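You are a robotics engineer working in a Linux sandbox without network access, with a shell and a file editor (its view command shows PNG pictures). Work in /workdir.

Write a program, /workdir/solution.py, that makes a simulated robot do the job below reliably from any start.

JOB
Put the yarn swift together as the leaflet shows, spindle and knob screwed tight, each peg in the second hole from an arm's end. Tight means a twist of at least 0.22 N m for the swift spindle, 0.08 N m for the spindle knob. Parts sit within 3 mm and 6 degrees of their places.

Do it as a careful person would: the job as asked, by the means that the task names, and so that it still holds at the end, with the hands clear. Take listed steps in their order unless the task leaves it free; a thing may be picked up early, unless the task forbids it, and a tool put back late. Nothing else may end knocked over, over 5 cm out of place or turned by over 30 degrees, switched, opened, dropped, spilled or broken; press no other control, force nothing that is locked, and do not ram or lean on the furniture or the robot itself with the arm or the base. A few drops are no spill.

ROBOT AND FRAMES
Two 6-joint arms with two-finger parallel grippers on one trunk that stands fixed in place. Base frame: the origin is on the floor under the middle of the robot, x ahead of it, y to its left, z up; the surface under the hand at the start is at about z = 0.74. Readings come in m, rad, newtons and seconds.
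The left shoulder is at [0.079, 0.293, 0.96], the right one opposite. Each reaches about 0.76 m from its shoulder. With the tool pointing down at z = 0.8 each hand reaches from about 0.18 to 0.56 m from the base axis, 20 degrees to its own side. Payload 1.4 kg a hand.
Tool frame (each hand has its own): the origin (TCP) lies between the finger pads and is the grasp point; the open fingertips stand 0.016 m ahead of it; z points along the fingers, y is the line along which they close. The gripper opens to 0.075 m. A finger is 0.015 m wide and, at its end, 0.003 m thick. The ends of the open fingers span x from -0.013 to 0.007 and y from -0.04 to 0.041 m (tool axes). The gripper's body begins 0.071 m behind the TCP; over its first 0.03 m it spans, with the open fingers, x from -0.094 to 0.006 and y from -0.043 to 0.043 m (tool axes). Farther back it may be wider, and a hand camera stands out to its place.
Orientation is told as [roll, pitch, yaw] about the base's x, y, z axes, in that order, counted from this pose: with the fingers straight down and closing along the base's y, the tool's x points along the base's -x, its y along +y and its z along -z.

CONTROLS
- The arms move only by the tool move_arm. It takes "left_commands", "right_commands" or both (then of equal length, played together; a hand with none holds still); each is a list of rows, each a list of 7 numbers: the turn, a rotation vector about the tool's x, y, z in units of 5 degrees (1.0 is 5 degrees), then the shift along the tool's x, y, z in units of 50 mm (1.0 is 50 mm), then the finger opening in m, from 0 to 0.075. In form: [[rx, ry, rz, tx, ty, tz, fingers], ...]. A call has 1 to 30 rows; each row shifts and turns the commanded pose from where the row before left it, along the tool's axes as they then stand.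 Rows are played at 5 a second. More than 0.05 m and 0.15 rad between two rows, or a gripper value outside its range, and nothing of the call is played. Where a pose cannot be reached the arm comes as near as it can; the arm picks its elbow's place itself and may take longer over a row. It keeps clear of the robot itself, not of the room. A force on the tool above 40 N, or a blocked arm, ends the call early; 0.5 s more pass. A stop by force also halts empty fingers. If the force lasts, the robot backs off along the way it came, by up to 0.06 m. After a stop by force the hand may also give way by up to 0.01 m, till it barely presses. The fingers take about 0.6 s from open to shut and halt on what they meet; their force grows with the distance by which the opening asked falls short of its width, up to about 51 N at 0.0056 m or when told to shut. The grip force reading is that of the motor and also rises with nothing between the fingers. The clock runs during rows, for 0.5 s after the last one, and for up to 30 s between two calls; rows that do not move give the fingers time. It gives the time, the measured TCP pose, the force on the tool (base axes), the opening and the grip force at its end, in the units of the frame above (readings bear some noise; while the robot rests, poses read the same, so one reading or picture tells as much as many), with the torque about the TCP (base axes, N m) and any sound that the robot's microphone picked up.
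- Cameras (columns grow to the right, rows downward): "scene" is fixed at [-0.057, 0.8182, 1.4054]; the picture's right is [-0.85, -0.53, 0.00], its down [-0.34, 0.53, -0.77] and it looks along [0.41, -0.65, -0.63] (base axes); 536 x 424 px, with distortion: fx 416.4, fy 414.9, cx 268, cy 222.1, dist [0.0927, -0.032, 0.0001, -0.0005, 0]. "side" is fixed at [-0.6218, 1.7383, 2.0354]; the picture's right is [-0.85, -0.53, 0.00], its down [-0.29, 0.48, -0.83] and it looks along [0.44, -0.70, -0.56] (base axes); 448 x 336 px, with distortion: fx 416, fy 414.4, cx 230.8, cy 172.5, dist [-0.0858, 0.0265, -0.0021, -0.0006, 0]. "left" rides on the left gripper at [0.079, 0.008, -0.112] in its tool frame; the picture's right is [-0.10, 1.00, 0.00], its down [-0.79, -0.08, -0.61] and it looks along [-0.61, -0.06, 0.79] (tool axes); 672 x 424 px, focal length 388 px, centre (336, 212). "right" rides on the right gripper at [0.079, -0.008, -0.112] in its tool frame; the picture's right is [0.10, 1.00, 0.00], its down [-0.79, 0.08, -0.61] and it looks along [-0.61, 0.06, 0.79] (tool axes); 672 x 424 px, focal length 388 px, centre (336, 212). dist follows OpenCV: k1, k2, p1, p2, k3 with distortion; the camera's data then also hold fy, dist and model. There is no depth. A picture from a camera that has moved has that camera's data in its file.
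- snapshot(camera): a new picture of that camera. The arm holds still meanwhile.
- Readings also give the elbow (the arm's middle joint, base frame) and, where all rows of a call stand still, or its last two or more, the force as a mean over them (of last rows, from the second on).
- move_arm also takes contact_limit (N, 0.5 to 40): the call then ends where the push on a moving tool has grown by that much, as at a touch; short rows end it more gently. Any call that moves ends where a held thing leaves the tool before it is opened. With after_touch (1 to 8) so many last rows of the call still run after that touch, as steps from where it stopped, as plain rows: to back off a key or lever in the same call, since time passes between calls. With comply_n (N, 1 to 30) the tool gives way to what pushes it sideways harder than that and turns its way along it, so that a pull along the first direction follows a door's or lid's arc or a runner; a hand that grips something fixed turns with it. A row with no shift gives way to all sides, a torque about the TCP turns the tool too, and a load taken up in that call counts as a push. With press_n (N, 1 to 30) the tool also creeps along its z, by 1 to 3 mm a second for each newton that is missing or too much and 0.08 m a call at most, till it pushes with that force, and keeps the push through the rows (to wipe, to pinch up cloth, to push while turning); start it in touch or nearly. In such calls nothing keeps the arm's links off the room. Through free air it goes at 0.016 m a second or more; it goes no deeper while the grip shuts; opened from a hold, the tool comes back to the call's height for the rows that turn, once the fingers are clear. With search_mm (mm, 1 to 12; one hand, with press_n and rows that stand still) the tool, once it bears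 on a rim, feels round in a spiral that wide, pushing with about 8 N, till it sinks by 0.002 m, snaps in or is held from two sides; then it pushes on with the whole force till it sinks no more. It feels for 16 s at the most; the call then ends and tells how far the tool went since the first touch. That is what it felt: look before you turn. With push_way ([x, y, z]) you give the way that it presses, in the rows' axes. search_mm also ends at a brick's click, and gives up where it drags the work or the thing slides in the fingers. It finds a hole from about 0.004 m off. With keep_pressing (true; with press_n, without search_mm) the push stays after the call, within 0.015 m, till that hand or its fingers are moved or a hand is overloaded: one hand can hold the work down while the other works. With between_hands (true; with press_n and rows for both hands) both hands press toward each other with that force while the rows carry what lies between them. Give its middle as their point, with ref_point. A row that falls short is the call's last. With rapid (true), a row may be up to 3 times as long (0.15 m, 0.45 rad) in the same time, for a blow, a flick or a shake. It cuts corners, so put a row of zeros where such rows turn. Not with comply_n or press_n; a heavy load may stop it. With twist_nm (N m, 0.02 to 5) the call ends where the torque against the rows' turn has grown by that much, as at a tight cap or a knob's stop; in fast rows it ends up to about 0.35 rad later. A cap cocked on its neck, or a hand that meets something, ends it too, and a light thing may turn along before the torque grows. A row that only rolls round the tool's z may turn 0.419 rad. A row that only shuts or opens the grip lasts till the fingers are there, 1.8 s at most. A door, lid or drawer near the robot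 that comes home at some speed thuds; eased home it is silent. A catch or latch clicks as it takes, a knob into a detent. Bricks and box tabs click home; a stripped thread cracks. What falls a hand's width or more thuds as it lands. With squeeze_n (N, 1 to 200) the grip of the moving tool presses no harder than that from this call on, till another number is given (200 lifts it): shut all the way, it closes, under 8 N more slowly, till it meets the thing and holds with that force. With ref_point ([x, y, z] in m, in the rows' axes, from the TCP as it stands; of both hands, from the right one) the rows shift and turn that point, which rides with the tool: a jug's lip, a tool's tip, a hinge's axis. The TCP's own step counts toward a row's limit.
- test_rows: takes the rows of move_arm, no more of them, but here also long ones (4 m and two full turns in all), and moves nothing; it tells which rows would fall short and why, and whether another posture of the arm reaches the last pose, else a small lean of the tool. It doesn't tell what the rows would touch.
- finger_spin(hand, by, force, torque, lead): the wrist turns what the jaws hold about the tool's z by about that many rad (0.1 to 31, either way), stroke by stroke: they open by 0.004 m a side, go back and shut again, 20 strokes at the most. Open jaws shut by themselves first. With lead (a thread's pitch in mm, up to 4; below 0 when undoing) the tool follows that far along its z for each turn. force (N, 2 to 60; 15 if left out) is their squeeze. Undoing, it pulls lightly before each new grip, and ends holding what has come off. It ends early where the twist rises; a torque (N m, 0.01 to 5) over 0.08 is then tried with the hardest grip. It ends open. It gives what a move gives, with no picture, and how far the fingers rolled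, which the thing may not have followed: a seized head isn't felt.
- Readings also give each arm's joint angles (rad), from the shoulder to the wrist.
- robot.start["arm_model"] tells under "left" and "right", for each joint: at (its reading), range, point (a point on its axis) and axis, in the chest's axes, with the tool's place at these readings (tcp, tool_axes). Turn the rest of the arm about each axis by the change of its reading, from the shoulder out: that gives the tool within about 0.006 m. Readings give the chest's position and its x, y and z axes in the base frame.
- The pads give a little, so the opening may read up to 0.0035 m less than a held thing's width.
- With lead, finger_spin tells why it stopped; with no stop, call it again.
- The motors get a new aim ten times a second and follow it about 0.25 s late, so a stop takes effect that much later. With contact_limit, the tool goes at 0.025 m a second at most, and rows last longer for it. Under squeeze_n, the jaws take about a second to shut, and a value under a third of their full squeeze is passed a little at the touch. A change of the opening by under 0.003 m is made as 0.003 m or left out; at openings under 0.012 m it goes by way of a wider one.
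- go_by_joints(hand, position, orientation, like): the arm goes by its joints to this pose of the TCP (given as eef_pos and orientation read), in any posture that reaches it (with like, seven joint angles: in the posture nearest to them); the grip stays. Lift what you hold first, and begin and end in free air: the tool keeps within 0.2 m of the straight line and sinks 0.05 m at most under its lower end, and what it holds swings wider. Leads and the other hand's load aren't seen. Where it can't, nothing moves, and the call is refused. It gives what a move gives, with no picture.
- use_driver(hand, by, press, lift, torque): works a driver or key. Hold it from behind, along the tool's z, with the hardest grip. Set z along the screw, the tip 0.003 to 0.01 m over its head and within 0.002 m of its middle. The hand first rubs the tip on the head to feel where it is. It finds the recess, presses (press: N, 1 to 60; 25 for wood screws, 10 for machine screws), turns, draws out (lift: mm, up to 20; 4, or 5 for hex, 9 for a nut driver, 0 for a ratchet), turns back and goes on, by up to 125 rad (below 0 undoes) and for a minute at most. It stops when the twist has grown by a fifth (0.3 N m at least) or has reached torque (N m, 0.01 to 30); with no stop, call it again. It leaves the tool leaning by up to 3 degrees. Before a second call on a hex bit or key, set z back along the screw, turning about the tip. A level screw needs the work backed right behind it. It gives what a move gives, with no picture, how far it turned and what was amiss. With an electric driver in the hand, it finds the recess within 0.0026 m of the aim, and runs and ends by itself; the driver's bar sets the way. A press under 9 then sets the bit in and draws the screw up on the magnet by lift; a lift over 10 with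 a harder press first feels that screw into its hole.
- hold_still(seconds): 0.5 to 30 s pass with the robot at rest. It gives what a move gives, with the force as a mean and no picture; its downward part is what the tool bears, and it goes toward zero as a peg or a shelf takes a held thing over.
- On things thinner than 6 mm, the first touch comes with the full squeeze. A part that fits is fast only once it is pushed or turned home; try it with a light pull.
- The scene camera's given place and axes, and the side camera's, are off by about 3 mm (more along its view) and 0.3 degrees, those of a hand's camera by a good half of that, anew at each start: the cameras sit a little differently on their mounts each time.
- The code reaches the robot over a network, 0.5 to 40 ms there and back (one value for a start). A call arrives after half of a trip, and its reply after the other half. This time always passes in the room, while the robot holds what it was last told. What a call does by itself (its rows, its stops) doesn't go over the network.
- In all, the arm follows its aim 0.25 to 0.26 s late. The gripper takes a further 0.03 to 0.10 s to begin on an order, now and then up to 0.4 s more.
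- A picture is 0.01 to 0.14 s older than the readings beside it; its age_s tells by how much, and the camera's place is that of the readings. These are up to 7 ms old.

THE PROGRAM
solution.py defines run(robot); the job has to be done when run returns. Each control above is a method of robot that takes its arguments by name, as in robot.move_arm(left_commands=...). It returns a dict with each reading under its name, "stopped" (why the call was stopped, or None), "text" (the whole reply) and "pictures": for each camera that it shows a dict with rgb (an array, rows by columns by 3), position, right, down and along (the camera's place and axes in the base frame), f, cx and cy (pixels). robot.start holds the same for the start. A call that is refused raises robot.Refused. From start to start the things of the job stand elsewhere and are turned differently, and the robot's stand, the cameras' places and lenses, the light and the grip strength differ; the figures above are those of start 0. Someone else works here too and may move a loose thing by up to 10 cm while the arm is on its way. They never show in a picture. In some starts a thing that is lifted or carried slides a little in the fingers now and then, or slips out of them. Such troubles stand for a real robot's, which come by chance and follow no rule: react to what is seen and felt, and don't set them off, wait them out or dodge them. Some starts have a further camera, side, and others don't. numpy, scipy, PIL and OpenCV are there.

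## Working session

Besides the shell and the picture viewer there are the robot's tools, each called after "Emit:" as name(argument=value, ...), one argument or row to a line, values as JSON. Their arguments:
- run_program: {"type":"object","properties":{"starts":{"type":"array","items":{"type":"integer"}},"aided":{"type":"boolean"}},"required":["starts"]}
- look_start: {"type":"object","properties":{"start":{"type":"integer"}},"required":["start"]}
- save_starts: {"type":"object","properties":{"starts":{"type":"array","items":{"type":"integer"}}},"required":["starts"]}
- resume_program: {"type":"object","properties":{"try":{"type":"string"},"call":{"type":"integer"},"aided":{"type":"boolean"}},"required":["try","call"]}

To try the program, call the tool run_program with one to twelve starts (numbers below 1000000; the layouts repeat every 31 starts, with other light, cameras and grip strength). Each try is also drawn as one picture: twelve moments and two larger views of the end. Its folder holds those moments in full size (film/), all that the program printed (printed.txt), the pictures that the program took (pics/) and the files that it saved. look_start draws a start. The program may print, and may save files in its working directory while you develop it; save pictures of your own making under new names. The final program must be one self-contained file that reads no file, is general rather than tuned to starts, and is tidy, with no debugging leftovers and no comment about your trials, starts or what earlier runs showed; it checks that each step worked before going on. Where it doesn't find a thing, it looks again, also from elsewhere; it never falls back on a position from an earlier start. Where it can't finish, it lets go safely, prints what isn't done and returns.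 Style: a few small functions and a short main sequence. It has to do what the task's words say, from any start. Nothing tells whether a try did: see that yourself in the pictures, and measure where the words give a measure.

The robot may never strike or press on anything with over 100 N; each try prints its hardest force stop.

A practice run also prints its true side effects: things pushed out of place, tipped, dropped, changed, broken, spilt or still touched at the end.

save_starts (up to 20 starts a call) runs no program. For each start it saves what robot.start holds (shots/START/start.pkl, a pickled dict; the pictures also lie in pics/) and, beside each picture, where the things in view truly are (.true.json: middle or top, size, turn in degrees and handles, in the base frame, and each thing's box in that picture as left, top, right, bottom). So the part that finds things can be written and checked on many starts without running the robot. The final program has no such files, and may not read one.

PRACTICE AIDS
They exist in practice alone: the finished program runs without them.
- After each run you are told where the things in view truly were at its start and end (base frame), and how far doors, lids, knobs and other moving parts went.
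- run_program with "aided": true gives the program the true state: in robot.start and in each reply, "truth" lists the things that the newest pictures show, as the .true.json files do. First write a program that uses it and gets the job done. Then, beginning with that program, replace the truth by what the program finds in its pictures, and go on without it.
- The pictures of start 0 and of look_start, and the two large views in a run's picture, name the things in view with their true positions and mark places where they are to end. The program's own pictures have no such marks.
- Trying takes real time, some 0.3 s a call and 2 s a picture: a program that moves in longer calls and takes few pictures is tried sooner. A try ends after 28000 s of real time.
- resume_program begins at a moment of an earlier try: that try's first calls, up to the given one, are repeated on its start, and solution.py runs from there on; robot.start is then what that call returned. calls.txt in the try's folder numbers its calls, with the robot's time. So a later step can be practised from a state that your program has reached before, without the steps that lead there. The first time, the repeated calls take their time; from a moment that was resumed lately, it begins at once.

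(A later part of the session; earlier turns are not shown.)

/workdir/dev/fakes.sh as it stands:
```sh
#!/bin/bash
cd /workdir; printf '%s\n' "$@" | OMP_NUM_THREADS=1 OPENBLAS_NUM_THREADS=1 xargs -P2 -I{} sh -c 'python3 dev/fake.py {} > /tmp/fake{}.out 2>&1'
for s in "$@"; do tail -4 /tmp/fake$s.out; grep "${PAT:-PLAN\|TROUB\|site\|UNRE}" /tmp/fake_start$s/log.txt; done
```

```bash
cd /workdir; cat src/i_steps.py src/k_main.py
```

```text
# ---------------------------------------------------------------- looking round

LOOKOUTS = [np.array([x, y, TABLE]) for x in (0.27, 0.42, 0.57) for y in (-0.3, -0.05, 0.2, 0.45)]


def obstacles(bench, *but):
    return Relief([thing for thing in bench.things + [bench.stand] if thing not in but])


def park(bench, hand):
    aside = pose([0.17, 0.56 * hand.sign, 0.95], tool_at(1.15 * hand.sign, 0.1))
    if norm(hand.p - aside[:3, 3]) > 0.08:
        hand.lag = np.zeros(6)
        hand.play(route(hand, aside, obstacles(bench, hand.held)))


def travel(bench, hand, T):
    """Bring the tool to T, after getting the other hand out of the way."""
    park(bench, bench.hands[hand is bench.hands[0]])
    hand.lag = np.zeros(6)
    hand.play(route(hand, T, obstacles(bench, hand.held)))


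def look_at(bench, point):
    """Look at the point from above, with an empty hand, and search that picture for whatever is lost."""
    relief, best = obstacles(bench), (np.inf, None, None)
    for hand in bench.hands:
        sight = apply(hand.camera.local, 0.33 * unit([0, -0.22, 1]))
        poses = np.array([pose(point - R @ sight, R) for R in itertools.starmap(tool_at, itertools.product(TURNS, (-0.15, 0, 0.2)))])
        total = cost(hand, poses, relief, OPEN) + 0.3 * np.nan_to_num(np.abs(hand.joints(poses) - hand.joints(hand.T))).max(1)
        if not hand.held and total.min() < best[0]:
            best = (total.min(), hand, poses[total.argmin()])
    _, hand, T = best
    if hand is None:
        return {}
    hand.grip = OPEN
    travel(bench, hand, T)
    seen = bench.look(hand)
    for thing in list(bench.lost):
        bench.find(bench.view, thing)
    return seen


def locate(bench, thing):
    """If the thing is lost, look for it: first where it was last, then all over the table."""
    last = np.r_[thing.p[:2], TABLE]
    points = sorted(LOOKOUTS, key=lambda point: norm(point - last))
    for point in [last] * bool(thing.p[2]) + points + [point + [0.06, 0.11, 0] for point in points]:
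        if thing in bench.things:
            return
        look_at(bench, point)
    raise Trouble(f"the {thing.name} is nowhere to be seen")


def tell_apart(bench, kind):
    """The two feet differ only in the side that their notch is on, and so do the two arms."""
    lower, upper = bench.parts["lower " + kind], bench.parts["upper " + kind]
    margin = 0
    for thing, other, sign in ((lower, upper, 1), (upper, lower, -1)):
        if abs(margin) < 12:
            look_at(bench, thing.p)
            doubt = 2 * bench.belief.doubt(thing, bench.view.camera) + LEEWAY
            fits = [bench.view.fit(Thing(kind, twin.shape, thing.T), bench.around(thing), doubt) for twin in (thing, other)]
            margin += sign * sum(k * found.count * (found.met - 0.5) for k, found in zip((1, -1), fits) if all(fits))
            P('>> twins', kind, round(margin), [f and (round(f.met, 2), f.count) for f in fits])  #D
    if margin < 0:
        lower.name, upper.name, lower.shape, upper.shape = upper.name, lower.name, upper.shape, lower.shape
        bench.parts.update({lower.name: lower, upper.name: upper})


def survey(bench):
    """Find everything: large things in the scene picture, the rest with the hands' cameras."""
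    picture = bench.robot.start["pictures"]["scene"]
    scene = View(picture, bench.belief.enter(Thing("camera", local=stated_pose(picture)), [0.004] * 3 + [0.005] * 3))
    for thing in list(bench.lost):
        if thing.shape.radius > 0.1:
            bench.find(scene, thing)
    for hand in bench.hands:
        bench.look(hand)
        for thing in list(bench.lost):
            bench.find(bench.view, thing)
    for name in ("block", "spindle"):
        bench.forget(bench.parts[name])
        locate(bench, bench.parts[name])
    for thing in bench.parts.values():
        locate(bench, thing)
    tell_apart(bench, "foot")
    tell_apart(bench, "arm")


def must_see(bench, hand, thing):
    """Look, and make sure that the thing is where it should be."""
    seen = bench.look(hand)
    if seen.get(thing) is False and thing is not hand.held:
        loose = thing.carrier is None or thing.carrier.name == "block" and seen.get(thing.carrier)
        if loose or not any(seen.get(other) for other in seen if other.chain[-1] is thing.chain[-1]):
            bench.forget(thing if loose else thing.chain[-1])
            raise Trouble(f"the {thing.name} is not where it was")


# ---------------------------------------------------------------- taking parts and setting them down

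def reach_for(bench, hand, thing, way):
    """Put the open fingers round the thing."""
    hand.grip = way.opening
    travel(bench, hand, before(grasp(thing, way)))
    must_see(bench, hand, thing)
    hand.trim()
    hand.go(raised(grasp(thing, way), 0.02), raised(grasp(thing, way), 0.005))
    must_see(bench, hand, thing)
    hand.settle(grasp(thing, way), 0.001, tries=2)


def close_on(bench, hand, thing, width):
    """Shut the fingers, which centres the thing between them and turns it flat against them."""
    hand.fingers(0)
    if abs(hand.opening - width) > 0.004:
        bench.shake(thing, 3)
        raise Trouble(f"the fingers have not closed on the {thing.name}")
    local = inv(hand.T) @ thing.T
    if is_bar(thing):
        local = moved(local, turn=swing(local[:3, 1], Y * np.sign(local[1, 1])))
    else:
        local = moved(local, turn=swing(local[:3, 2], unit(local[:3, 2] * [1, 0, 1])))
    ahead = np.r_[unit(np.cross(hand.T[:3, 1], Z)) @ hand.T[:3, :3], 0, 0, 0]
    spread = np.vstack([np.diag([0.0007, 0.0007, 0.0007, 0.008, 0.02, 0.008]), 0.0015 * ahead])
    bench.belief.put(thing, moved(local, -Y * local[1, 3]), spread, hand)
    hand.held = thing


def lift(hand, height):
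    """Straight up at first, then on to that height as near to straight as the arm can."""
    top = within_reach(hand, hand.reading(raised(hand.T, height)))
    start = raised(hand.arm.read, min(height, 0.02))
    hand.play(line(hand.arm.read, start, 0.012) + ([] if top is None else line(start, top, 0.015)))


def take(bench, hand, thing, way):
    reach_for(bench, hand, thing, way)
    close_on(bench, hand, thing, way.width)
    lift(hand, 0.035)
    bench.look(hand)


def let_go(bench, hand, carrier=None):
    thing, hand.held = hand.held, None
    hand.fingers(hand.opening + 0.014)
    bench.belief.hand_over(thing, carrier)
    bench.belief.loosen(thing, [0.001] * 3 + [0.01] * 3)


def withdraw(bench, hand):
    lift(hand, 0.045)
    return bench.look(hand)


def best_variant(bench, hand, goal, rise):
    thing = hand.held
    costs = delivery(hand, thing, inv(thing.local), goal, rise, obstacles(bench, thing))
    if np.isinf(costs.min()):
        raise Trouble(f"the {thing.name} can't be brought to its place as it is held")
    return variants(thing, goal)[costs.argmin()]


def set_down(bench, hand, goal):
    """Put the held thing on the table."""
    thing = hand.held
    goal = best_variant(bench, hand, goal, 0.02)
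    travel(bench, hand, raised(goal, 0.02) @ inv(thing.local))
    bench.look(hand)
    hand.trim()
    hand.go(raised(goal, -0.002) @ inv(thing.local), stride=0.007)
    let_go(bench, hand)
    bench.belief.put(thing, levelled(thing.T, rest_for(thing)), play(thing) * [3, 3, 2, 30 if lies(thing) else 1, 30 if lies(thing) else 1, 3])
    if withdraw(bench, hand).get(thing) is False:
        bench.forget(thing)


# ---------------------------------------------------------------- where to build, and where parts wait

# Half sizes of the rectangles about the site, along the lower foot and across it, that a waiting part has to keep out of.
FEET = [(0.16, 0.045), (0.055, 0.16)]
KEEP_OUT = {"lower foot": [], "upper foot": FEET[:1], "spindle": FEET, "ring": FEET, "lower arm": FEET, "peg": [(0.25, 0.25)],
            "upper arm": FEET + [(0.05, 0.225)], "knob": [(0.24, 0.055), (0.055, 0.24), (0.1, 0.1)]}
CROSS = np.array([(a, b, -0.01) for k in np.linspace(-0.145, 0.145, 15) for w in (-0.03, 0.03) for a, b in ((k, w), (w, k))])
SWEEP = np.array([(r * np.cos(a), r * np.sin(a), 0.052) for r in (0.17, 0.204) for a in np.arange(0, 2 * np.pi, 0.08)])


def in_the_way(thing, poses):
    """For each of these poses in the site's frame, whether the thing would hinder the work from there."""
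    points = np.abs(spread_out(poses, thing.shape.skin)[..., :2])
    return sum(((points < half).all(2).any(1) for half in KEEP_OUT[thing.name]), np.zeros(len(poses), bool))


def choose_site(bench):
    """A place for the lower foot: near both arms, with room for the swift to spin, and with few parts to clear away."""
    foot, loose = bench.parts["lower foot"], [thing for thing in bench.parts.values() if thing.name in KEEP_OUT]
    sites = np.array([levelled(foot.T, rest_for(foot))] + [
        pose((x, y, 0), rot(Z * yaw)) @ rest_for(foot)
        for x, y, yaw in itertools.product(np.arange(0.33, 0.48, 0.0125), np.arange(0.04, 0.36, 0.02), TURNS[:12])])
    relief, places = obstacles(bench, *loose), sites[:, :2, 3]
    total = relief.crowding(sites, SWEEP) + relief.crowding(sites, CROSS) + 50 * ~bench.on_table(sites, CROSS)
    total += 100 * np.maximum(np.linalg.norm(places - shoulder(1)[:2], axis=1) - 0.4, 0)
    total += 25 * np.maximum(np.linalg.norm(places - shoulder(-1)[:2], axis=1) - 0.58, 0)
    total += sum((3 if is_bar(thing) else 2) * in_the_way(thing, np.linalg.inv(sites) @ thing.T) for thing in loose)
    total[0] -= 1.5
    P('>> site', total.min().round(1), total.argmin(), places[total.argmin()], round(np.degrees(heading(sites[total.argmin(), :3, 0]))))  #D
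    return sites[total.argmin()]


def rest_for(thing):
    return KINDS[thing.name].rests[thing.name == "spindle"]


def rests(bench, thing, relief, count):
    """Some free places on the table where the thing can wait."""
    places = RANDOM.uniform([0.24, -0.35, -np.pi], [0.6, 0.6, np.pi], (4000, 3))
    poses = np.array([pose((x, y, 0), rot(Z * yaw)) @ rest_for(thing) for x, y, yaw in places])
    poses = poses[bench.on_table(poses, 1.1 * thing.shape.skin[::3]) & ~in_the_way(thing, inv(bench.site) @ poses)]
    crowding = relief.crowding(poses, thing.shape.skin)
    return poses[np.argsort(crowding, kind="stable")[:min(count, (crowding < 0.5).sum())]]


def plan_relay(bench, thing, goal, rise):
    """The cheapest move to a free place from which the thing can go to the goal, if one is given: cost, hand, way, place."""
    relief, best = obstacles(bench, thing), (np.inf, None, None, None)
    options = pickups(bench.hands, thing, relief)
    for rest in rests(bench, thing, relief, 60) if options else ():
        total, hand, way = plan_move(options, thing, rest, 0.02, relief)
        if total < best[0]:
            there = Thing(thing.name, thing.shape, rest)
            onward = pickups(bench.hands, there, relief)
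            total += plan_move(onward, there, rest if goal is None else goal, rise, relief)[0]
            best = min(best, (total, hand, way, rest), key=lambda plan: plan[0])
    P('PLAN relay', thing.name, '%.1f' % best[0], best[1] and (best[1].name, np.round(best[2], 3), best[3][:2, 3]))  #D
    return best


def put_aside(bench, thing, goal=None, rise=0.02, limit=np.inf):
    """Move the thing to a better place, if that can be done for less than the limit."""
    total, hand, way, rest = plan_relay(bench, thing, goal, rise)
    if total < limit:
        take(bench, hand, thing, way)
        set_down(bench, hand, rest)
    return total < limit


def empty(bench, hand):
    """Set down whatever the hand holds, at the easiest free place."""
    if hand.held:
        relief = obstacles(bench, hand.held)
        places = rests(bench, hand.held, relief, 100)
        costs = [delivery(hand, hand.held, inv(hand.held.local), place, 0.02, relief).min() for place in places]
        if not np.isfinite(costs).any():
            raise Trouble(f"there is no place to set the {hand.held.name} down")
        set_down(bench, hand, places[np.argmin(costs)])


def fetch(bench, thing, goal, rise):
    """Take the thing up so that it can go to the goal; if no one grasp does that well, move it to a better place first."""
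    for hand in bench.hands:
        if hand.held is thing and np.isfinite(delivery(hand, thing, inv(thing.local), goal, rise, obstacles(bench, thing)).min()):
            return hand
        empty(bench, hand)
    for relays in range(3):
        locate(bench, thing)
        relief = obstacles(bench, thing)
        total, hand, way = plan_move(pickups(bench.hands, thing, relief), thing, goal, rise, relief)
        P('PLAN', thing.name, '%.1f' % total, hand and hand.name, way and np.round(way, 3))  #D
        stays = thing.name in ("peg", "spindle") and not lies(thing)
        if total < 6 + 3 * relays or stays and hand or not put_aside(bench, thing, goal, rise, total - 1.5):
            break
    else:
        hand = None
    if hand is None:
        raise Trouble(f"the {thing.name} can't be brought to its place")
    take(bench, hand, thing, way)
    return hand


def lay_foot(bench):
    """Clear a site, and lay the lower foot there."""
    foot = bench.parts["lower foot"]
    for thing in bench.parts.values():
        locate(bench, thing)
    bench.site = choose_site(bench)
    for thing in sorted(bench.parts.values(), key=lambda thing: thing.shape.radius):
        if thing.name in KEEP_OUT and in_the_way(thing, inv(bench.site)[None] @ thing.T)[0] and not put_aside(bench, thing):
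            raise Trouble(f"the {thing.name} can't be cleared away")
    if norm(gap(foot.T, bench.site)) > 0.01:
        set_down(bench, fetch(bench, foot, bench.site, 0.02), bench.site)
    locate(bench, foot)
    if norm(foot.p - bench.site[:3, 3]) > 0.015:
        raise Trouble("the lower foot is not at its site")


# ---------------------------------------------------------------- the job

def recover(bench):
    """After a trouble: lift the hands off whatever they touch, and forget where a dropped part was."""
    for hand in bench.hands:
        if hand.held and hand.opening < 0.003:
            bench.forget(hand.held)
            hand.held = None
        if hand.p[2] < TABLE + 0.18:
            if not hand.held:
                hand.fingers(hand.opening + 0.014)
            lift(hand, 0.04)


def persist(bench, step, *details):
    """Do a step, and after a trouble do it again."""
    for attempt in range(7):
        try:
            if attempt:
                recover(bench)
            return step(bench, *details)
        except (Trouble, bench.robot.Refused) as trouble:
            print(f"{trouble}; trying again")
            P('TROUBLE', step.__name__, trouble); checkpoint(bench, 'trouble_%d' % bench.robot.n)  #D
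    raise Trouble("it failed too often")


def steps(bench):
    """The leaflet's steps: what each one is for, how it is done, and with what."""
    _, _, lower_arm, upper_arm, lower_foot, upper_foot, knob, ring, spindle = bench.parts.values()
    crosswise = rot(Z * np.pi / 2)
    in_foot = Joint(lower_foot, pose(Z * 0.037), 0.02, -0.045, male=True, rest=0.008)
    on_top = Joint(spindle, pose(Z * 0.0442), 0.0123, -0.0115, rest=0.0085)
    holes = [Joint(arm, pose([x, 0, 0.043]), 0.014, -0.049, male=True) for arm in (lower_arm, upper_arm) for x in (-0.14, 0.14)]
    return [("laying the lower foot", lay_foot),
            ("crossing the feet", mount, upper_foot, Joint(lower_foot, pose(R=crosswise), 0.021), cross_lap),
            ("setting the spindle in", mount, spindle, in_foot),
            ("tightening the spindle", screw, spindle, in_foot, 0.42),
            ("putting the ring on", mount, ring, Joint(spindle, pose(Z * 0.0117), 0.0383, -0.005)),
            ("putting the lower arm on", mount, lower_arm, Joint(spindle, pose(Z * 0.0247, crosswise), 0.0283, -0.008)),
            ("putting the upper arm on", mount, upper_arm, Joint(lower_arm, pose(R=crosswise), 0.0203)),
            ("putting the knob on", mount, knob, on_top),
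            ("tightening the knob", screw, knob, on_top, 0.2),
            *[(f"setting peg {number}", set_peg, holes) for number in range(1, 5)],
            ("squaring the arms up", square_up)]


def stow(bench):
    for hand in bench.hands:
        empty(bench, hand)
    for hand in bench.hands:
        park(bench, hand)


def run(robot):
    robot = Rob(robot)  #D
    bench, to_do = Bench(robot), [("finding the parts",)]
    try:
        persist(bench, survey)
        versus(bench); checkpoint(bench, 'survey')  #D
        to_do = steps(bench)
        while to_do:
            persist(bench, *to_do[0][1:])
            checkpoint(bench, 'step%d' % (15 - len(to_do)))  #D
            del to_do[0]
        print("The yarn swift is together.")
    except Trouble:
        print("Not done: " + ", ".join(step[0] for step in to_do))
    try:
        persist(bench, stow)
    except Trouble:
        print("The hands could not be put away.")
```

```bash
cd /workdir; cat src/j_fit.py; cat dev/hooks.py
```

```text
# ---------------------------------------------------------------- fitting parts

class Joint(NamedTuple):
    """Where a part goes on its base."""
    base: Thing
    seat: np.ndarray
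    entry: float  # how far above its seat the part begins to engage
    mouth: float = 0.0  # where on the part's axis that happens
    male: bool = False
    rest: float = 0.0  # how far above its seat it stays until it is screwed down


def height(thing, joint):
    return (inv(joint.base.T @ joint.seat) @ thing.T)[2, 3]


class Fit:
    """The held part over its seat. Places are in mm from where it begins to engage, leans in degrees, pushes in N."""

    def __init__(self, bench, hand, joint):
        self.bench, self.hand, self.thing, self.joint = bench, hand, hand.held, joint
        goal = best_variant(bench, hand, raised(joint.base.T @ joint.seat, joint.rest), joint.entry + 0.02)
        self.seat = inv(joint.base.T) @ raised(goal, -joint.rest)
        tool = goal @ inv(self.thing.local)
        ahead = unit(np.cross(tool[:3, 1], Z))
        ahead *= -1 if is_bar(self.thing) and ahead @ (tool - goal)[:3, 3] < -0.01 else 1
        self.axes = np.column_stack([ahead, np.cross(Z, ahead), Z])

    def part(self, place, lean=(0, 0), yaw=0):
        T = moved(self.joint.base.T @ self.seat, self.axes @ place / 1000 + Z * self.joint.entry)
        return moved(T, turn=self.axes @ np.radians([-lean[1], lean[0], yaw]), about=apply(T, Z * self.joint.mouth))

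    def tool(self, *where):
        return self.part(*where) @ inv(self.thing.local)

    @property
    def place(self):
        return (apply(self.thing.T, Z * self.joint.mouth) - apply(self.part((0, 0, 0)), Z * self.joint.mouth)) @ self.axes * 1000

    def play(self, *steps):
        """Each step is a place, then a lean, a push and a yaw if there are any."""
        def command(place, lean=(0, 0), push=(0, 0, 0), yaw=0):
            return self.hand.pushing(self.tool(place, lean, yaw), self.axes @ push, apply(self.part(place), Z * self.joint.mouth))
        self.hand.play([command(*step) for step in steps])

    def look(self, shaken=0.0):
        self.bench.shake(self.joint.base, shaken)
        must_see(self.bench, self.hand, self.joint.base)

    def back_off(self, *where):
        self.hand.go(raised(self.hand.T, 0.01 - self.place[2] / 1000), self.tool(*where), stride=0.012)

    def peck(self, u, v, gain):
        """Lift the part well clear and set it down lightly. Coming down the same way each time, it errs alike, which is learnt."""
        hand, yaw = self.hand, 3 * is_bar(self.thing)
        self.play(*[[(u, v, h), (0, 0), (0, 0, 0), yaw * max(h - 6, 0) / 10] for h in (16, 16, 10, 6, 3, 0, -2)],
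                  [(u, v, -1), (0, 0), (0, 0, -2)])
        error = gap(hand.T, self.tool((u, v, self.place[2])))
        P('>> peck', self.thing.name, np.round([u, v], 1), self.place.round(1), np.degrees(error[3:] @ self.axes).round(1))  #D
        hand.lag = np.clip(hand.lag + gain * error * [1, 1, 0, 0.5, 0.5, 1], -MOST_LAG, MOST_LAG)

    def feel(self):
        """Touch down beside the hole. The height found there also corrects the range, which the camera judges poorly."""
        self.peck(0, 6, 0.8)
        self.look(0.5)
        thing, error = self.thing, self.place[2] / 1000
        P('>> feel', self.place.round(1))  #D
        if abs(error) < 0.006:
            self.bench.belief.loosen(thing, [np.r_[unit(thing.local[:3, 3] - self.hand.camera.local[:3, 3]) * error, 0, 0, 0]])
            self.bench.belief.observe(thing, self.joint.base, raised(thing.T, -error), np.diag([0, 0, 0.0003 ** -2, 0, 0, 0]))

    def push_home(self):
        """Press the engaged part down, rocking it a little. True if it gets near its seat."""
        depth = (self.joint.rest - self.joint.entry) * 1000
        for push in (3, 5):
            heights = np.linspace(self.place[2], depth, int(abs(depth - self.place[2]) / 4) + 2)
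            self.play(*[[(0, 0, h), (np.cos(2 * k), np.sin(2 * k)), (0, 0, -0.7)] for k, h in enumerate(heights)],
                      [(0, 0, depth), (0, 0), (0, 0, -push)], [(0, 0, depth)])
            self.look(1)
            P('>> home', self.place.round(1), round(depth, 1))  #D
            if self.place[2] < depth + 2.5:
                return True
        return self.place[2] < -8


def cross_lap(bench, hand, joint):
    """Lay the held foot into the other's notch: tilted, so that first one pair of walls and then the other find each other."""
    fit = Fit(bench, hand, joint)
    travel(bench, hand, fit.tool((4, -26, 17), (7, 0)))
    for attempt in range(4):
        fit.look(2 * (attempt > 0))
        hand.trim()
        hand.go(fit.tool((4, -12, 8), (7, 0)))
        fit.look()
        hand.trim()
        fit.play([(4, -12, 3), (7, 0)], [(4, -12, -2.5), (7, 0)], [(2, -12, -2.5), (7, 0)], [(0, -12, -2.5), (7, 0), (-1, 0, 0)],
                 [(0, -12, -5), (4, 3), (-1, 0, -0.5)], [(0, -12, -8), (1, 6), (-1, 0, -1)], [(0, -11, -11), (0, 10), (-0.5, 0, -1)],
                 [(0, -10, -12), (0, 11), (0, 0, -1)])
        P('>> lap1', fit.place.round(1))  #D
        if fit.place[2] < -5:
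            fit.play([(0, -5, -13), (0, 11), (0, 0.7, -1)], [(0, 0, -14), (0, 11), (0, 1.4, -1)], [(0, 0, -14.5), (0, 11), (0, 2, -1)],
                     [(0, 0, -16), (0, 7), (0, 2, -1.5)], [(0, 0, -17), (0, 3), (0, 2, -2)], [(0, 0, -19), (0, 0), (0, 1.5, -3)],
                     [(0, 0, -21), (0, 0), (0, 0, -5)], [(0, 0, -21), (0, 0), (0, 0, -1)])
            fit.look(3)
            P('>> lap2', fit.place.round(1))  #D
            if height(fit.thing, joint) < 0.003:
                return
        fit.back_off((4, -26, 17), (7, 0))
    raise Trouble("the feet do not go into each other")


def plug(bench, hand, joint):
    """Put the held part's tenon into its hole, or its hole on the pin. Each try goes where the hole is then likeliest to be."""
    fit, view = Fit(bench, hand, joint), (0, -25 * (not joint.male), 16)
    spots = np.dstack(np.meshgrid(*[np.arange(-20, 21) / 4] * 2, indexing="ij"))
    chance = (1 + ((spots / [2, 1.4]) ** 2).sum(2)) ** -3
    travel(bench, hand, fit.tool(view))
    for _ in range(3):
        fit.look()
        hand.trim()
        hand.go(fit.tool((0, 0, 12)), fit.tool((0, 0, 7)))
        fit.look()
        hand.trim()
        fit.feel()
        for _ in range(10):
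            fit.peck(*spots[np.unravel_index(cv2.GaussianBlur(chance, (0, 0), 3).argmax(), chance.shape)], 0.5)
            missed = fit.place[:2]
            fit.look(0.5)
            P('>>   then', fit.place.round(1))  #D
            if fit.place[2] < -min(3, 500 * (joint.entry - joint.rest)) and norm(fit.place[:2]) < 5:
                if fit.push_home():
                    return
                fit.back_off((0, 0, 12))
            else:
                chance *= 1 - 0.7 * np.exp(-((spots - (missed + fit.place[:2]) / 2) ** 2).sum(2))
        fit.back_off(view)
    raise Trouble(f"the {fit.thing.name} does not go in")


# ---------------------------------------------------------------- screwing

LEAD = 0.00125 / (2 * np.pi)


class Screwing:
    """A hand that turns a part clockwise on its thread. Angles count from where a stroke begins."""

    def __init__(self, bench, hand, thing, joint, hold):
        self.bench, self.hand, self.thing, self.joint, self.width = bench, hand, thing, joint, GRIPS[thing.name].width
        runs = clockwise_runs(cost(hand, variants(thing, thing.T) @ hold, obstacles(bench, thing), self.width + 0.016))
        self.start, self.span = TURNS[runs.argmax()], TURNS[max(runs.max() - 1, 0)]
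        self.hold = pose(R=rot(Z * self.start)) @ hold

    @property
    def angle(self):
        return wrap(heading((self.thing.T @ self.hold)[:3, 1]) - heading(self.hand.T[:3, 1]) - 2) + 2

    def path(self, end, press):
        poses = [self.thing.T @ pose(R=rot(-Z * angle)) @ self.hold
                 for angle in np.linspace(self.angle, end, int(abs(end - self.angle) / 0.39) + 2)]
        return [self.hand.pushing(T, -Z * press, self.thing.p) for T in poses]

    def turn(self, end, press):
        """Turn on to that angle while pressing down. Gives the twist that is left at the end."""
        hand, thing, start = self.hand, self.thing, self.angle
        hand.lag = np.zeros(6)
        hand.play(self.path(end, press)[not hand.grip:], grip=0.0 if hand.grip else None, rapid=True)
        if abs(hand.opening - self.width) > 0.004:
            raise Trouble(f"the fingers have lost the {thing.name}")
        thing.local = raised(thing.local, -np.clip(LEAD * (self.angle - start), 0, max(height(thing, self.joint), 0)))
        return hand.reply[hand.name + "_ft_torque"][2]

    def release(self):
        self.hand.play(self.path(self.angle, 0)[1:])
        self.bench.belief.loosen(self.thing.chain[-1], SLIDE * [1, 1, 1, 1, 1, 3])
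        self.bench.belief.loosen(self.thing, [0.0001, 0.0001, 0.0002, 0.002, 0.002, 0])

    def back(self):
        """Let go, turn back to where the strokes begin, and look."""
        self.release()
        self.hand.play(self.path(0, 0)[1:], grip=self.width + 0.014, rapid=True)
        must_see(self.bench, self.hand, self.thing)
        NOTE(self.bench, 'turned', self.thing, self.joint.base.T @ self.joint.seat)  #D

    def tighten(self, torque):
        """Long strokes bring the part near its seat. Then it is felt for; pressing keeps the feet from turning along."""
        resisted, aim = 0, self.angle
        for _ in range(200):
            if aim > self.span - 0.01 + 0.2 * (resisted > 0):
                self.back()
                aim = 0
            step = 0.04 if resisted else np.clip((height(self.thing, self.joint) - 0.0019) / LEAD, 0.14, max(self.span - aim, 0.14))
            aim += step
            twist = self.turn(aim, min(4 + 4 * resisted, 14) if self.joint.male else 3)
            P('>> twist', round(aim, 2), round(self.angle, 2), twist, '%.1f' % (height(self.thing, self.joint) * 1000), self.hand.force, self.hand.arm.read[2, 3])  #D
            if resisted and twist > torque * (1 if resisted < 6 else 0.75):
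                return
            resisted = (resisted + 1) * (twist > 0.12)
        raise Trouble(f"the {self.thing.name} does not get tight")


def screw(bench, thing, joint, torque):
    """Screw a part that sits on its thread till it resists with that torque."""
    locate(bench, thing.chain[-1])
    ways = [Way(0, pitch, 0, GRIPS[thing.name].width) for pitch in (0, 0.15)]
    options = [(Screwing(bench, hand, thing, joint, inv(thing.T) @ grasp(thing, way)), way) for way in ways for hand in bench.hands]
    screwing, way = max(options, key=lambda option: option[0].span - option[1].pitch)
    hand = screwing.hand
    P('>> screw', hand.name, way.pitch, screwing.span)  #D
    reach_for(bench, hand, thing, way._replace(yaw=screwing.start))
    screwing.tighten(torque)
    screwing.release()
    hand.fingers(way.opening)
    withdraw(bench, hand)
    NOTE(bench, 'tight', thing, joint.base.T @ joint.seat)  #D
    if abs(height(thing, joint)) > 0.003:
        raise Trouble(f"the {thing.name} is tight, but not on its seat")
    bench.belief.put(thing, joint.seat, RATTLE * [1, 1, 1, 1, 1, 0], joint.base)


def seat(bench, hand, joint):
    """The held part is on its base: it rides on that from now on."""
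    thing, hand.held = hand.held, None
    local, above = inv(joint.base.T) @ thing.T, max(height(thing, joint) - joint.rest, 0)
    T = min(variants(thing, joint.seat), key=lambda T: norm(gap(T, local)[3:])) if is_bar(thing) else joint.seat
    spins = thing.name == "lower arm"
    spread = [0.0003, 0.0003, 0.0015 + above / 2, 0.01, 0.01, 0.03 if spins else 0.005 * is_bar(thing)]
    bench.belief.put(thing, moved(T, Z * (joint.rest + above / 3), Z * gap(T, local)[5] * spins), spread, joint.base)


def mount(bench, thing, joint, fit=plug):
    """Fetch a part, fit it, and see that it sits."""
    locate(bench, joint.base.chain[-1])
    bench.site = bench.parts["lower foot"].T
    hand = fetch(bench, thing, joint.base.T @ raised(joint.seat, joint.rest), joint.entry + 0.02)
    fit(bench, hand, joint)
    seat(bench, hand, joint)
    if thing.name == "knob":
        screwing = Screwing(bench, hand, thing, joint, inv(thing.T) @ hand.T)
        screwing.turn(screwing.span, 3)
        screwing.release()
    hand.fingers(hand.opening + 0.014)
    seen = withdraw(bench, hand)
    if not seen.get(thing):
        seen = look_at(bench, thing.p)
    NOTE(bench, 'left', thing, joint.base.T @ joint.seat)  #D
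    if seen.get(thing) is False:
        bench.forget(thing)
    if thing not in bench.things or height(thing, joint) > joint.rest + 0.003:
        raise Trouble(f"the {thing.name} does not sit as it should")


# ---------------------------------------------------------------- the arms and their pegs

def turn_arms(bench, angle):
    """Swing the mounted arms round by that angle, guiding one of them between the half-open fingers."""
    lower, spindle = bench.parts["lower arm"], bench.parts["spindle"]
    goal = heading(lower.local[:3, 0]) + angle
    for _ in range(5):
        angle = wrap(goal - heading(lower.local[:3, 0]))
        if abs(angle) < 0.04:
            return
        turns = np.linspace(0, angle, int(abs(angle) / 0.1) + 2)
        fixed, best = obstacles(bench, *[thing for thing in bench.things if lower in thing.chain]), (-np.inf,)
        for arm in (lower, bench.parts["upper arm"]):
            for value, hand, way in pickups(bench.hands, arm, obstacles(bench, arm)):
                if abs(way.offset) > 0.06 and not way.lean:
                    poses = np.array([moved(grasp(arm, way), turn=Z * turn, about=spindle.p) for turn in turns])
                    count = np.argmin(np.r_[cost(hand, poses, fixed, way.opening) < 3, False])
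                    best = max(best, (12 * count / len(turns) - value, count, arm, hand, way), key=lambda option: option[0])
        if np.isinf(best[0]) or best[1] < 2:
            break
        _, count, arm, hand, way = best
        P('>> turn', round(angle, 2), round(turns[count - 1], 2), arm.name, hand.name, np.round(way, 2))  #D
        reach_for(bench, hand, arm, way)
        hand.fingers(way.width + 0.003)
        start, local = grasp(arm, way), lower.local
        hand.go(*[moved(start, turn=Z * turn, about=spindle.p) for turn in turns[1:count]])
        lower.local = moved(local, turn=Z * gap(start, hand.T)[5])
        bench.shake(lower, 2)
        hand.fingers(way.opening)
        withdraw(bench, hand)
        NOTE(bench, 'turned', lower, bench.parts['upper foot'].T)  #D
    raise Trouble("the arms can't be turned")


def set_peg(bench, holes):
    """Put one more peg in. If the free holes are hard to reach, first turn the arms."""
    lower, spindle = bench.parts["lower arm"], bench.parts["spindle"]
    free = [hole for hole in holes if not any(peg.carrier is hole.base and norm(peg.p - apply(hole.base.T, hole.seat[:3, 3])) < 0.02
                                              for peg in bench.pegs)]
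    pegs = [hand.held for hand in bench.hands if hand.held] or [peg for peg in bench.pegs if lower not in peg.chain]
    for peg in pegs:
        locate(bench, peg.chain[-1] if peg.chain[-1] in bench.lost else peg)
    plans, local = [], lower.local
    options = {peg: pickups(bench.hands, peg, obstacles(bench, peg)) for peg in pegs}
    for angle, extra in ((0, 0), (np.pi, 2.5), (np.pi / 2, 3.5), (-np.pi / 2, 3.5), (0.8, 4), (-0.8, 4)):
        lower.local = moved(local, turn=Z * angle)
        for peg in pegs if not plans or min(plans)[0] > extra + 2 else ():
            relief = obstacles(bench, peg)
            for hole in free:
                if peg.carrier in bench.hands:
                    total = delivery(peg.carrier, peg, inv(peg.local), hole.base.T @ hole.seat, 0.03, relief).min() + 99 * bool(angle)
                else:
                    total = plan_move(options[peg], peg, hole.base.T @ hole.seat, 0.03, relief)[0]
                plans.append((min(total, 99) + extra, len(plans), angle, peg, hole))
    lower.local = local
    _, _, angle, peg, hole = min(plans)
    P('>> peg', round(min(plans)[0], 1), angle)  #D
    turn_arms(bench, angle)
    mount(bench, peg, hole)


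def square_up(bench):
    """Bring the arms over the feet, as the leaflet shows them, and look at the whole swift."""
    lower = bench.parts["lower arm"]
    for _ in range(3):
        seen = look_at(bench, lower.p)
        angle = wrap(heading(bench.parts["upper foot"].T[:3, 0]) - heading(lower.T[:3, 0]), np.pi)
        P('>> square', round(angle, 3), {t.name: s for t, s in seen.items()})  #D
        if abs(angle) < 0.05:
            return
        turn_arms(bench, angle)
    raise Trouble("the arms are not over the feet")
# development hooks: logging, checkpoints
LOG=open('log.txt','w')
exec(open('/workdir/dev/lay.py').read())
def P(*a): print(*a,file=LOG); LOG.flush()
class Rob:
    _is_robot=True
    def __init__(s,r,n=0): s.r=r; s.start=r.start; s.n=n; s.Refused=r.Refused; s.truth=r.start.get('truth'); s.npic=0; s.t=r.start.get('time_s',0)
    def __getattr__(s,name):
        f=getattr(s.r,name)
        def g(**kw):
            try: o=f(**kw)
            except s.Refused as e:
                P('   REFUSED',name,e); raise
            if name!='test_rows': s.n+=1
            s.truth=o.get('truth',s.truth); s.t=o.get('time_s',s.t)
            if name=='snapshot': s.last_pic=o['pictures'][kw['camera']]; s.npic+=1; return o
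            side=kw.get('hand') or ('left' if 'left_commands' in kw or 'right_commands' not in kw else 'right')
            opt={k:(round(v,3) if isinstance(v,float) else v) for k,v in kw.items() if 'commands' not in k and k!='hand'}
            extra=[l for l in o['text'].split('\n') if not l.startswith(('time_s','left_e','right_e','left_o','right_o','left_c','right_c','left_f','right_f','left_g','right_g','left_j','right_j','chest','left joints','right joints','truth'))]
            if side+'_eef_pos' in o:
                P('   #%d %.1fs'%(s.n,s.t),side[0],name if name!='move_arm' else '%dr'%len(kw[side+'_commands']),opt or '',o[side+'_eef_pos'],'F',o[side+'_contact_force'],'M',o[side+'_ft_torque'],'g %.4f %.0f'%(o[side+'_opening'],o[side+'_gripper_force']),' | '.join(extra)[:400])
            else: P('   ',name,o['text'][:400])
            return o
        return g
LOOKS=[]
_sight=Bench.sight
def sight(self,view,thing,others):
    T0=inv(view.camera.T)@thing.T; r=_sight(self,view,thing,others)
    d=gap(view.camera.T@T0,thing.T)
    self.note=getattr(self,'note',[])+['%s%s'%(thing.name.replace('lower ','L').replace('upper ','U'),('(%.0f,%.0f,%.0f|%.1f)'%(*d[:3]*1000,np.degrees(norm(d[3:]))) if norm(d[:3])>.001 or norm(d[3:])>.01 else '') if r else {False:'!',None:'.'}[r])]
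    return r
Bench.sight=sight
_look=Bench.look
def look(self,hand,*a,**k):
    self.note=[]; state=dumps(self); r=_look(self,hand,*a,**k)
    P(' look %d'%len(LOOKS),hand.name,' '.join(self.note))
    pic=self.robot.last_pic; cam=getattr(hand,'camera',hand)
    LOOKS.append(dict(state=state,n=self.robot.n,pic=dict(pic,rgb=None,png=cv2.imencode('.png',np.asarray(pic['rgb'],np.uint8))[1]),cam=cam.T,things=[(t.name,t.T) for t in self.things],hands=[(h.T,h.opening) for h in self.hands],truth=self.robot.truth,side=hand.name))
    with open('looks.pkl','ab') as f: pickle.dump(LOOKS[-1],f); LOOKS[-1]=None
    return r
Bench.look=look
_find=Bench.find
def find(self,view,thing):
    _find(self,view,thing)
    if thing not in self.lost: P('   found',thing.name,thing.p.round(3).tolist(),'lying' if lies(thing) else '')
Bench.find=find
def checkpoint(B,name,**extra):
    P('== checkpoint',name,'call',B.robot.n,'t %.0f'%B.robot.t)
    open('cp_%s.pkl'%name,'wb').write(dumps((B,B.robot.n,extra)))
def restore(robot,path):
    r=Rob(robot); B,r.n,extra=loads(open(path,'rb').read(),r); return B
def versus(B,*names):
    for u in truth_things(B.robot.truth or []):
        c=[t for t in B.things if t.name==u.name or 'arm' in t.name and 'arm' in u.name]
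        if c and (not names or u.name in names):
            t=min(c,key=lambda t:norm(t.p-u.p)); P('    truth',u.name,u.p.round(3).tolist(),'y%.0f est y%.0f'%(np.degrees(heading(u.T[:3,0])),np.degrees(heading(t.T[:3,0]))),'est-true',((t.p-u.p)*1000).round(1))
def NOTE(B,tag,t,T,mouth=0):
    d=gap(T@pose(Z*mouth),t.T@pose(Z*mouth)); tr=[u for u in truth_things(B.robot.truth or []) if u.name==t.name or 'arm' in t.name and 'arm' in u.name]
    u=min(tr,key=lambda u:norm(u.p-t.p)) if tr else None
    P('>>',t.name,tag,'off',(d[:3]*1000).round(1),'tilt',np.degrees(swing(T[:3,2],t.T[:3,2]))[:2].round(1),'yaw %.1f'%wrap(np.degrees(d[5]),180) if t.shape.radius>.12 else '', 'true %s y%.0f est-true %s'%(u.p.round(3).tolist(),np.degrees(heading(u.T[:3,0])),((t.p-u.p)*1000).round(1)) if u else '')
START=int(os.getcwd().split('start')[-1]) if 'start' in os.getcwd() else 0
```

```bash
cd /workdir; cp -r src bak/src_1215; cat dev/fake.py | head -120; PAT='TROUB\|UNRE\|relay\|>> turn' timeout 570 dev/fakes.sh $(seq 2 19) 2>&1 | cut -c1-170
```

```text
# a kinematic stand-in: perfect motion, no pictures; for catching errors in the planning code
import sys,os,pickle,numpy as np,importlib.util,time
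s=int(sys.argv[1]); d='/tmp/fake_start%d'%s; os.makedirs(d,exist_ok=True); os.chdir(d)
ns={'__name__':'sol'}; import types; m=types.ModuleType('sol'); sys.modules['sol']=m; exec(open('/workdir/solution.py').read(),m.__dict__)
globals().update({k:v for k,v in m.__dict__.items() if not k.startswith('__')})
class Fake:
    Refused=RuntimeError
    def __init__(f):
        f.start=pickle.load(open('/workdir/shots/%d/start.pkl'%(s%31),'rb')); f.T={k:Tof(f.start,k) for k in('left','right')}; f.o={k:.075 for k in f.T}; f.t=0; f.B=None
    def reply(f):
        r=dict(stopped=None,text='',time_s=f.t)
        for k,T in f.T.items():
            r.update({k+'_eef_pos':T[:3,3].round(4).tolist(),k+'_orientation':Rotation.from_matrix(T[:3,:3]@DOWN.T).as_euler('xyz').tolist(),k+'_contact_force':[0,0,0],k+'_ft_torque':[0,0,0],k+'_opening':f.o[k],k+'_gripper_force':0,k+'_joint angles':[0]*7})
        return r
    def move_arm(f,left_commands=None,right_commands=None,**kw):
        for k,rows in(('left',left_commands),('right',right_commands)):
            for r in rows or []:
                assert norm(r[3:6])<=1.0001 and norm(np.radians(np.array(r[:3])*5))<=.1501 or kw.get('rapid') or norm(r[:2])+norm(r[3:6])<1e-9,r
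                f.T[k]=f.T[k]@pose(np.array(r[3:6])*.05,rot(np.radians(np.array(r[:3])*5)))
                q=inverse(1 if k=='left' else -1,f.T[k])
                if slack(q)<0: P('UNREACHABLE',q)
                if r[6]>0: f.o[k]=r[6]
                elif f.o[k]>0 and not f.hand(k).held: f.o[k]=next((fr.frame.f_locals['width'] for fr in __import__('inspect').stack(0) if 'width' in fr.frame.f_locals),.032)
        f.t+=.5+.2*len(left_commands or right_commands); return f.reply()
    def hand(f,k): return f.B.hands[k=='right']
    def go_by_joints(f,**kw): f.t+=.9; return f.reply()
    def finger_spin(f,**kw): f.t+=20; return f.reply()
F=Fake(); LAY=pickle.load(open('/workdir/dev/layouts.pkl','rb'))[s%31]
rng=np.random.default_rng(s); MOVES=s//31
def look(B,hand,*a,**k): F.B=B; return {t:True for t in B.things}
def survey(B):
    F.B=B; B.table[:]=(PLAN[...,0]>.2)&(PLAN[...,1]<.62)&(PLAN[...,1]>-.33)
    for n,T in LAY:
        if n!='peg': B.parts[n].local=T
    B.lost.clear()
_take=m.take
def take(B,hand,thing,way):
    global MOVES
    if MOVES and thing.name!='peg' and rng.random()<.25:
        rel=obstacles(B,thing)
        for _ in range(200):
            a=rng.uniform(0,6.3); T=moved(thing.T,np.r_[np.cos(a),np.sin(a),0]*rng.uniform(.05,.1),Z*rng.uniform(-.3,.3))
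            if (lies(thing) or thing.name!='spindle') and rel.crowding(T[None],thing.shape.skin)[0]<1 and B.on_table(T[None],thing.shape.skin)[0] and min(norm(T[:2,3]-shoulder(k)[:2]) for k in (1,-1))<.6:
                thing.local=T; MOVES-=1; raise Trouble('moved '+thing.name)
    _take(B,hand,thing,way)
def peck(fit,u,v,gain): fit.play([(u,v,16)],[(u,v,0 if v==6 else -3.5)]); F.t+=1.2+6*(v!=6)
def tighten(S,torque):
    S.turn(S.span,4); S.back(); S.turn(1,4); S.thing.local=S.joint.seat; F.t+=100
m.take=take; m.survey=survey; m.Fit.peck=peck; m.Screwing.tighten=tighten; m.Hand.pushing=lambda h,T,f,p:h.reading(T)
m.Bench.look=look; m.Bench.sight=lambda *a:True
t=time.time(); m.run(F); print(s,'robot %.0f s, cpu %.0f s'%(F.t,time.time()-t))
The yarn swift is together.
2 robot 570 s, cpu 18 s
PLAN relay knob 0.8 ('left', array([4.45, 0.  , 0.  , 0.03, 0.  ]), array([0.31, 0.55]))
The yarn swift is together.
3 robot 551 s, cpu 16 s
The yarn swift is together.
4 robot 594 s, cpu 23 s
PLAN relay lower arm 1.5 ('left', array([3.14, 0.3 , 0.  , 0.03, 0.  ]), array([0.46, 0.48]))
>> turn -3.14 -3.14 lower arm left [0.   0.   0.07 0.03 0.  ]
the lower arm can't be brought to its place; trying again
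the lower arm can't be brought to its place; trying again
Not done: putting the lower arm on, putting the upper arm on, putting the knob on, tightening the knob, setting peg 1, setting peg 2, setting peg 3, setting peg 4, squari
5 robot 216 s, cpu 8 s
PLAN relay lower arm inf None
TROUBLE mount the lower arm can't be brought to its place
PLAN relay lower arm inf None
TROUBLE mount the lower arm can't be brought to its place
PLAN relay lower arm inf None
TROUBLE mount the lower arm can't be brought to its place
PLAN relay lower arm inf None
TROUBLE mount the lower arm can't be brought to its place
PLAN relay lower arm inf None
TROUBLE mount the lower arm can't be brought to its place
PLAN relay lower arm inf None
TROUBLE mount the lower arm can't be brought to its place
PLAN relay lower arm inf None
TROUBLE mount the lower arm can't be brought to its place
The yarn swift is together.
6 robot 586 s, cpu 31 s
PLAN relay lower arm 1.2 ('left', array([3.14, 0.15, 0.  , 0.03, 0.  ]), array([0.46, 0.31]))
PLAN relay spindle 5.7 ('right', array([ 0.  ,  0.1 , -0.04,  0.01,  0.  ]), array([ 0.39, -0.25]))
The yarn swift is together.
7 robot 569 s, cpu 28 s
PLAN relay spindle 4.9 ('right', array([ 0.  ,  0.2 , -0.01,  0.03,  0.  ]), array([ 0.48, -0.04]))
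The yarn swift is together.
8 robot 565 s, cpu 23 s
PLAN relay upper arm 1.3 ('left', array([0.  , 0.3 , 0.  , 0.03, 0.  ]), array([0.49, 0.54]))
The yarn swift is together.
9 robot 552 s, cpu 30 s
PLAN relay spindle 4.0 ('left', array([ 0.  ,  0.1 , -0.01,  0.03,  0.  ]), array([0.49, 0.41]))
The yarn swift is together.
10 robot 580 s, cpu 21 s
>> turn -3.14 -3.14 upper arm left [0.   0.3  0.07 0.03 0.  ]
The yarn swift is together.
11 robot 577 s, cpu 29 s
PLAN relay spindle 7.3 ('left', array([ 0.  ,  0.6 , -0.04,  0.01,  0.  ]), array([0.39, 0.36]))
The yarn swift is together.
12 robot 579 s, cpu 31 s
PLAN relay knob 1.6 ('left', array([5.24, 0.3 , 0.  , 0.03, 0.  ]), array([0.31, 0.56]))
PLAN relay spindle 2.9 ('left', array([ 0.  , -0.  , -0.01,  0.03,  0.2 ]), array([0.48, 0.33]))
The yarn swift is together.
13 robot 580 s, cpu 21 s
PLAN relay upper arm 0.9 ('right', array([3.14, 0.3 , 0.  , 0.03, 0.  ]), array([ 0.5 , -0.24]))
The yarn swift is together.
14 robot 614 s, cpu 40 s
PLAN relay upper foot 1.4 ('left', array([0.  , 0.3 , 0.  , 0.04, 0.  ]), array([0.45, 0.46]))
PLAN relay lower arm 2.8 ('left', array([0.  , 0.  , 0.  , 0.03, 0.  ]), array([0.33, 0.4 ]))
PLAN relay spindle 5.8 ('right', array([0.  , 0.2 , 0.03, 0.01, 0.  ]), array([ 0.31, -0.07]))
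The yarn swift is together.
15 robot 533 s, cpu 24 s
PLAN relay ring 0.8 ('left', array([5.76, 0.15, 0.  , 0.03, 0.  ]), array([0.4 , 0.56]))
The yarn swift is together.
16 robot 611 s, cpu 30 s
PLAN relay lower arm 1.6 ('left', array([3.14, 0.3 , 0.  , 0.03, 0.  ]), array([0.48, 0.43]))
PLAN relay spindle 5.6 ('right', array([ 0.  ,  0.4 , -0.01,  0.03,  0.  ]), array([ 0.26, -0.18]))
>> turn -3.14 -3.14 lower arm left [0.   0.   0.07 0.03 0.  ]
The yarn swift is together.
17 robot 509 s, cpu 16 s
The yarn swift is together.
18 robot 570 s, cpu 17 s
The yarn swift is together.
19 robot 614 s, cpu 27 s
PLAN relay lower arm 1.3 ('left', array([3.14, 0.3 , 0.  , 0.03, 0.  ]), array([0.45, 0.5 ]))
PLAN relay spindle 7.9 ('left', array([ 0.  ,  0.6 ,  0.03,  0.01, -0.4 ]), array([ 0.39, -0.09]))
>> turn -3.14 -3.14 upper arm left [3.14 0.   0.07 0.03 0.  ]
```

```bash
cd /workdir; PAT='TROUB\|UNRE\|relay\|>> turn' timeout 570 dev/fakes.sh $(seq 20 30) 2>&1 | cut -c1-170 | uniq; grep 'PLAN\|site' /tmp/fake_start5/log.txt | head -20
```

```text
The yarn swift is together.
20 robot 569 s, cpu 22 s
PLAN relay knob 0.8 ('left', array([5.24, 0.  , 0.  , 0.03, 0.  ]), array([0.35, 0.5 ]))
The yarn swift is together.
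21 robot 550 s, cpu 17 s
The yarn swift is together.
22 robot 535 s, cpu 13 s
PLAN relay knob 0.8 ('left', array([6.02, 0.  , 0.  , 0.03, 0.  ]), array([ 0.24, -0.  ]))
The yarn swift is together.
23 robot 554 s, cpu 15 s
PLAN relay knob 0.8 ('left', array([0.26, 0.  , 0.  , 0.03, 0.  ]), array([0.35, 0.5 ]))
The yarn swift is together.
24 robot 569 s, cpu 17 s
PLAN relay lower arm 1.1 ('left', array([3.14, 0.3 , 0.  , 0.03, 0.  ]), array([ 0.28, -0.09]))
PLAN relay spindle 4.6 ('left', array([ 0.  ,  0.6 , -0.01,  0.03,  0.  ]), array([0.34, 0.47]))
the lower foot can't be brought to its place; trying again
Not done: laying the lower foot, crossing the feet, setting the spindle in, tightening the spindle, putting the ring on, putting the lower arm on, putting the upper arm o
25 robot 28 s, cpu 7 s
PLAN relay lower arm 1.4 ('left', array([0.  , 0.3 , 0.  , 0.03, 0.  ]), array([0.45, 0.52]))
PLAN relay lower foot inf None
TROUBLE lay_foot the lower foot can't be brought to its place
PLAN relay lower foot inf None
TROUBLE lay_foot the lower foot can't be brought to its place
PLAN relay lower foot inf None
TROUBLE lay_foot the lower foot can't be brought to its place
PLAN relay lower foot inf None
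TROUBLE lay_foot the lower foot can't be brought to its place
PLAN relay lower foot inf None
TROUBLE lay_foot the lower foot can't be brought to its place
PLAN relay lower foot inf None
TROUBLE lay_foot the lower foot can't be brought to its place
PLAN relay lower foot inf None
TROUBLE lay_foot the lower foot can't be brought to its place
The yarn swift is together.
26 robot 517 s, cpu 11 s
The yarn swift is together.
27 robot 609 s, cpu 18 s
PLAN relay upper arm 1.2 ('right', array([3.14, 0.3 , 0.  , 0.03, 0.  ]), array([0.45, 0.01]))
>> turn -3.14 -3.14 upper arm left [0.   0.   0.07 0.03 0.  ]
The yarn swift is together.
28 robot 556 s, cpu 16 s
PLAN relay lower arm 1.1 ('left', array([3.14, 0.3 , 0.  , 0.03, 0.  ]), array([0.44, 0.5 ]))
The yarn swift is together.
29 robot 603 s, cpu 22 s
PLAN relay upper arm 1.2 ('left', array([0.  , 0.3 , 0.  , 0.03, 0.  ]), array([0.49, 0.38]))
PLAN relay spindle 4.3 ('left', array([ 0.  ,  0.6 , -0.01,  0.03,  0.  ]), array([ 0.31, -0.05]))
The yarn swift is together.
30 robot 594 s, cpu 21 s
PLAN relay upper arm 1.0 ('right', array([3.14, 0.3 , 0.  , 0.03, 0.  ]), array([ 0.47, -0.27]))
PLAN relay spindle 5.0 ('left', array([ 0.  ,  0.6 , -0.01,  0.03,  0.  ]), array([0.53, 0.37]))
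>> site 1.8 1469 [0.42 0.24] 60
PLAN lower foot 0.7 left [0.   0.3  0.   0.04 0.  ]
PLAN upper foot 1.4 left [3.14 0.3  0.05 0.04 0.  ]
PLAN spindle 2.0 left [0.26 0.6  0.   0.03 0.  ]
PLAN ring 1.2 left [0.   0.15 0.   0.03 0.  ]
PLAN lower arm inf None None
PLAN relay lower arm inf None
PLAN lower arm inf None None
PLAN relay lower arm inf None
PLAN lower arm inf None None
PLAN relay lower arm inf None
PLAN lower arm inf None None
PLAN relay lower arm inf None
PLAN lower arm inf None None
PLAN relay lower arm inf None
PLAN lower arm inf None None
PLAN relay lower arm inf None
PLAN lower arm inf None None
PLAN relay lower arm inf None
```

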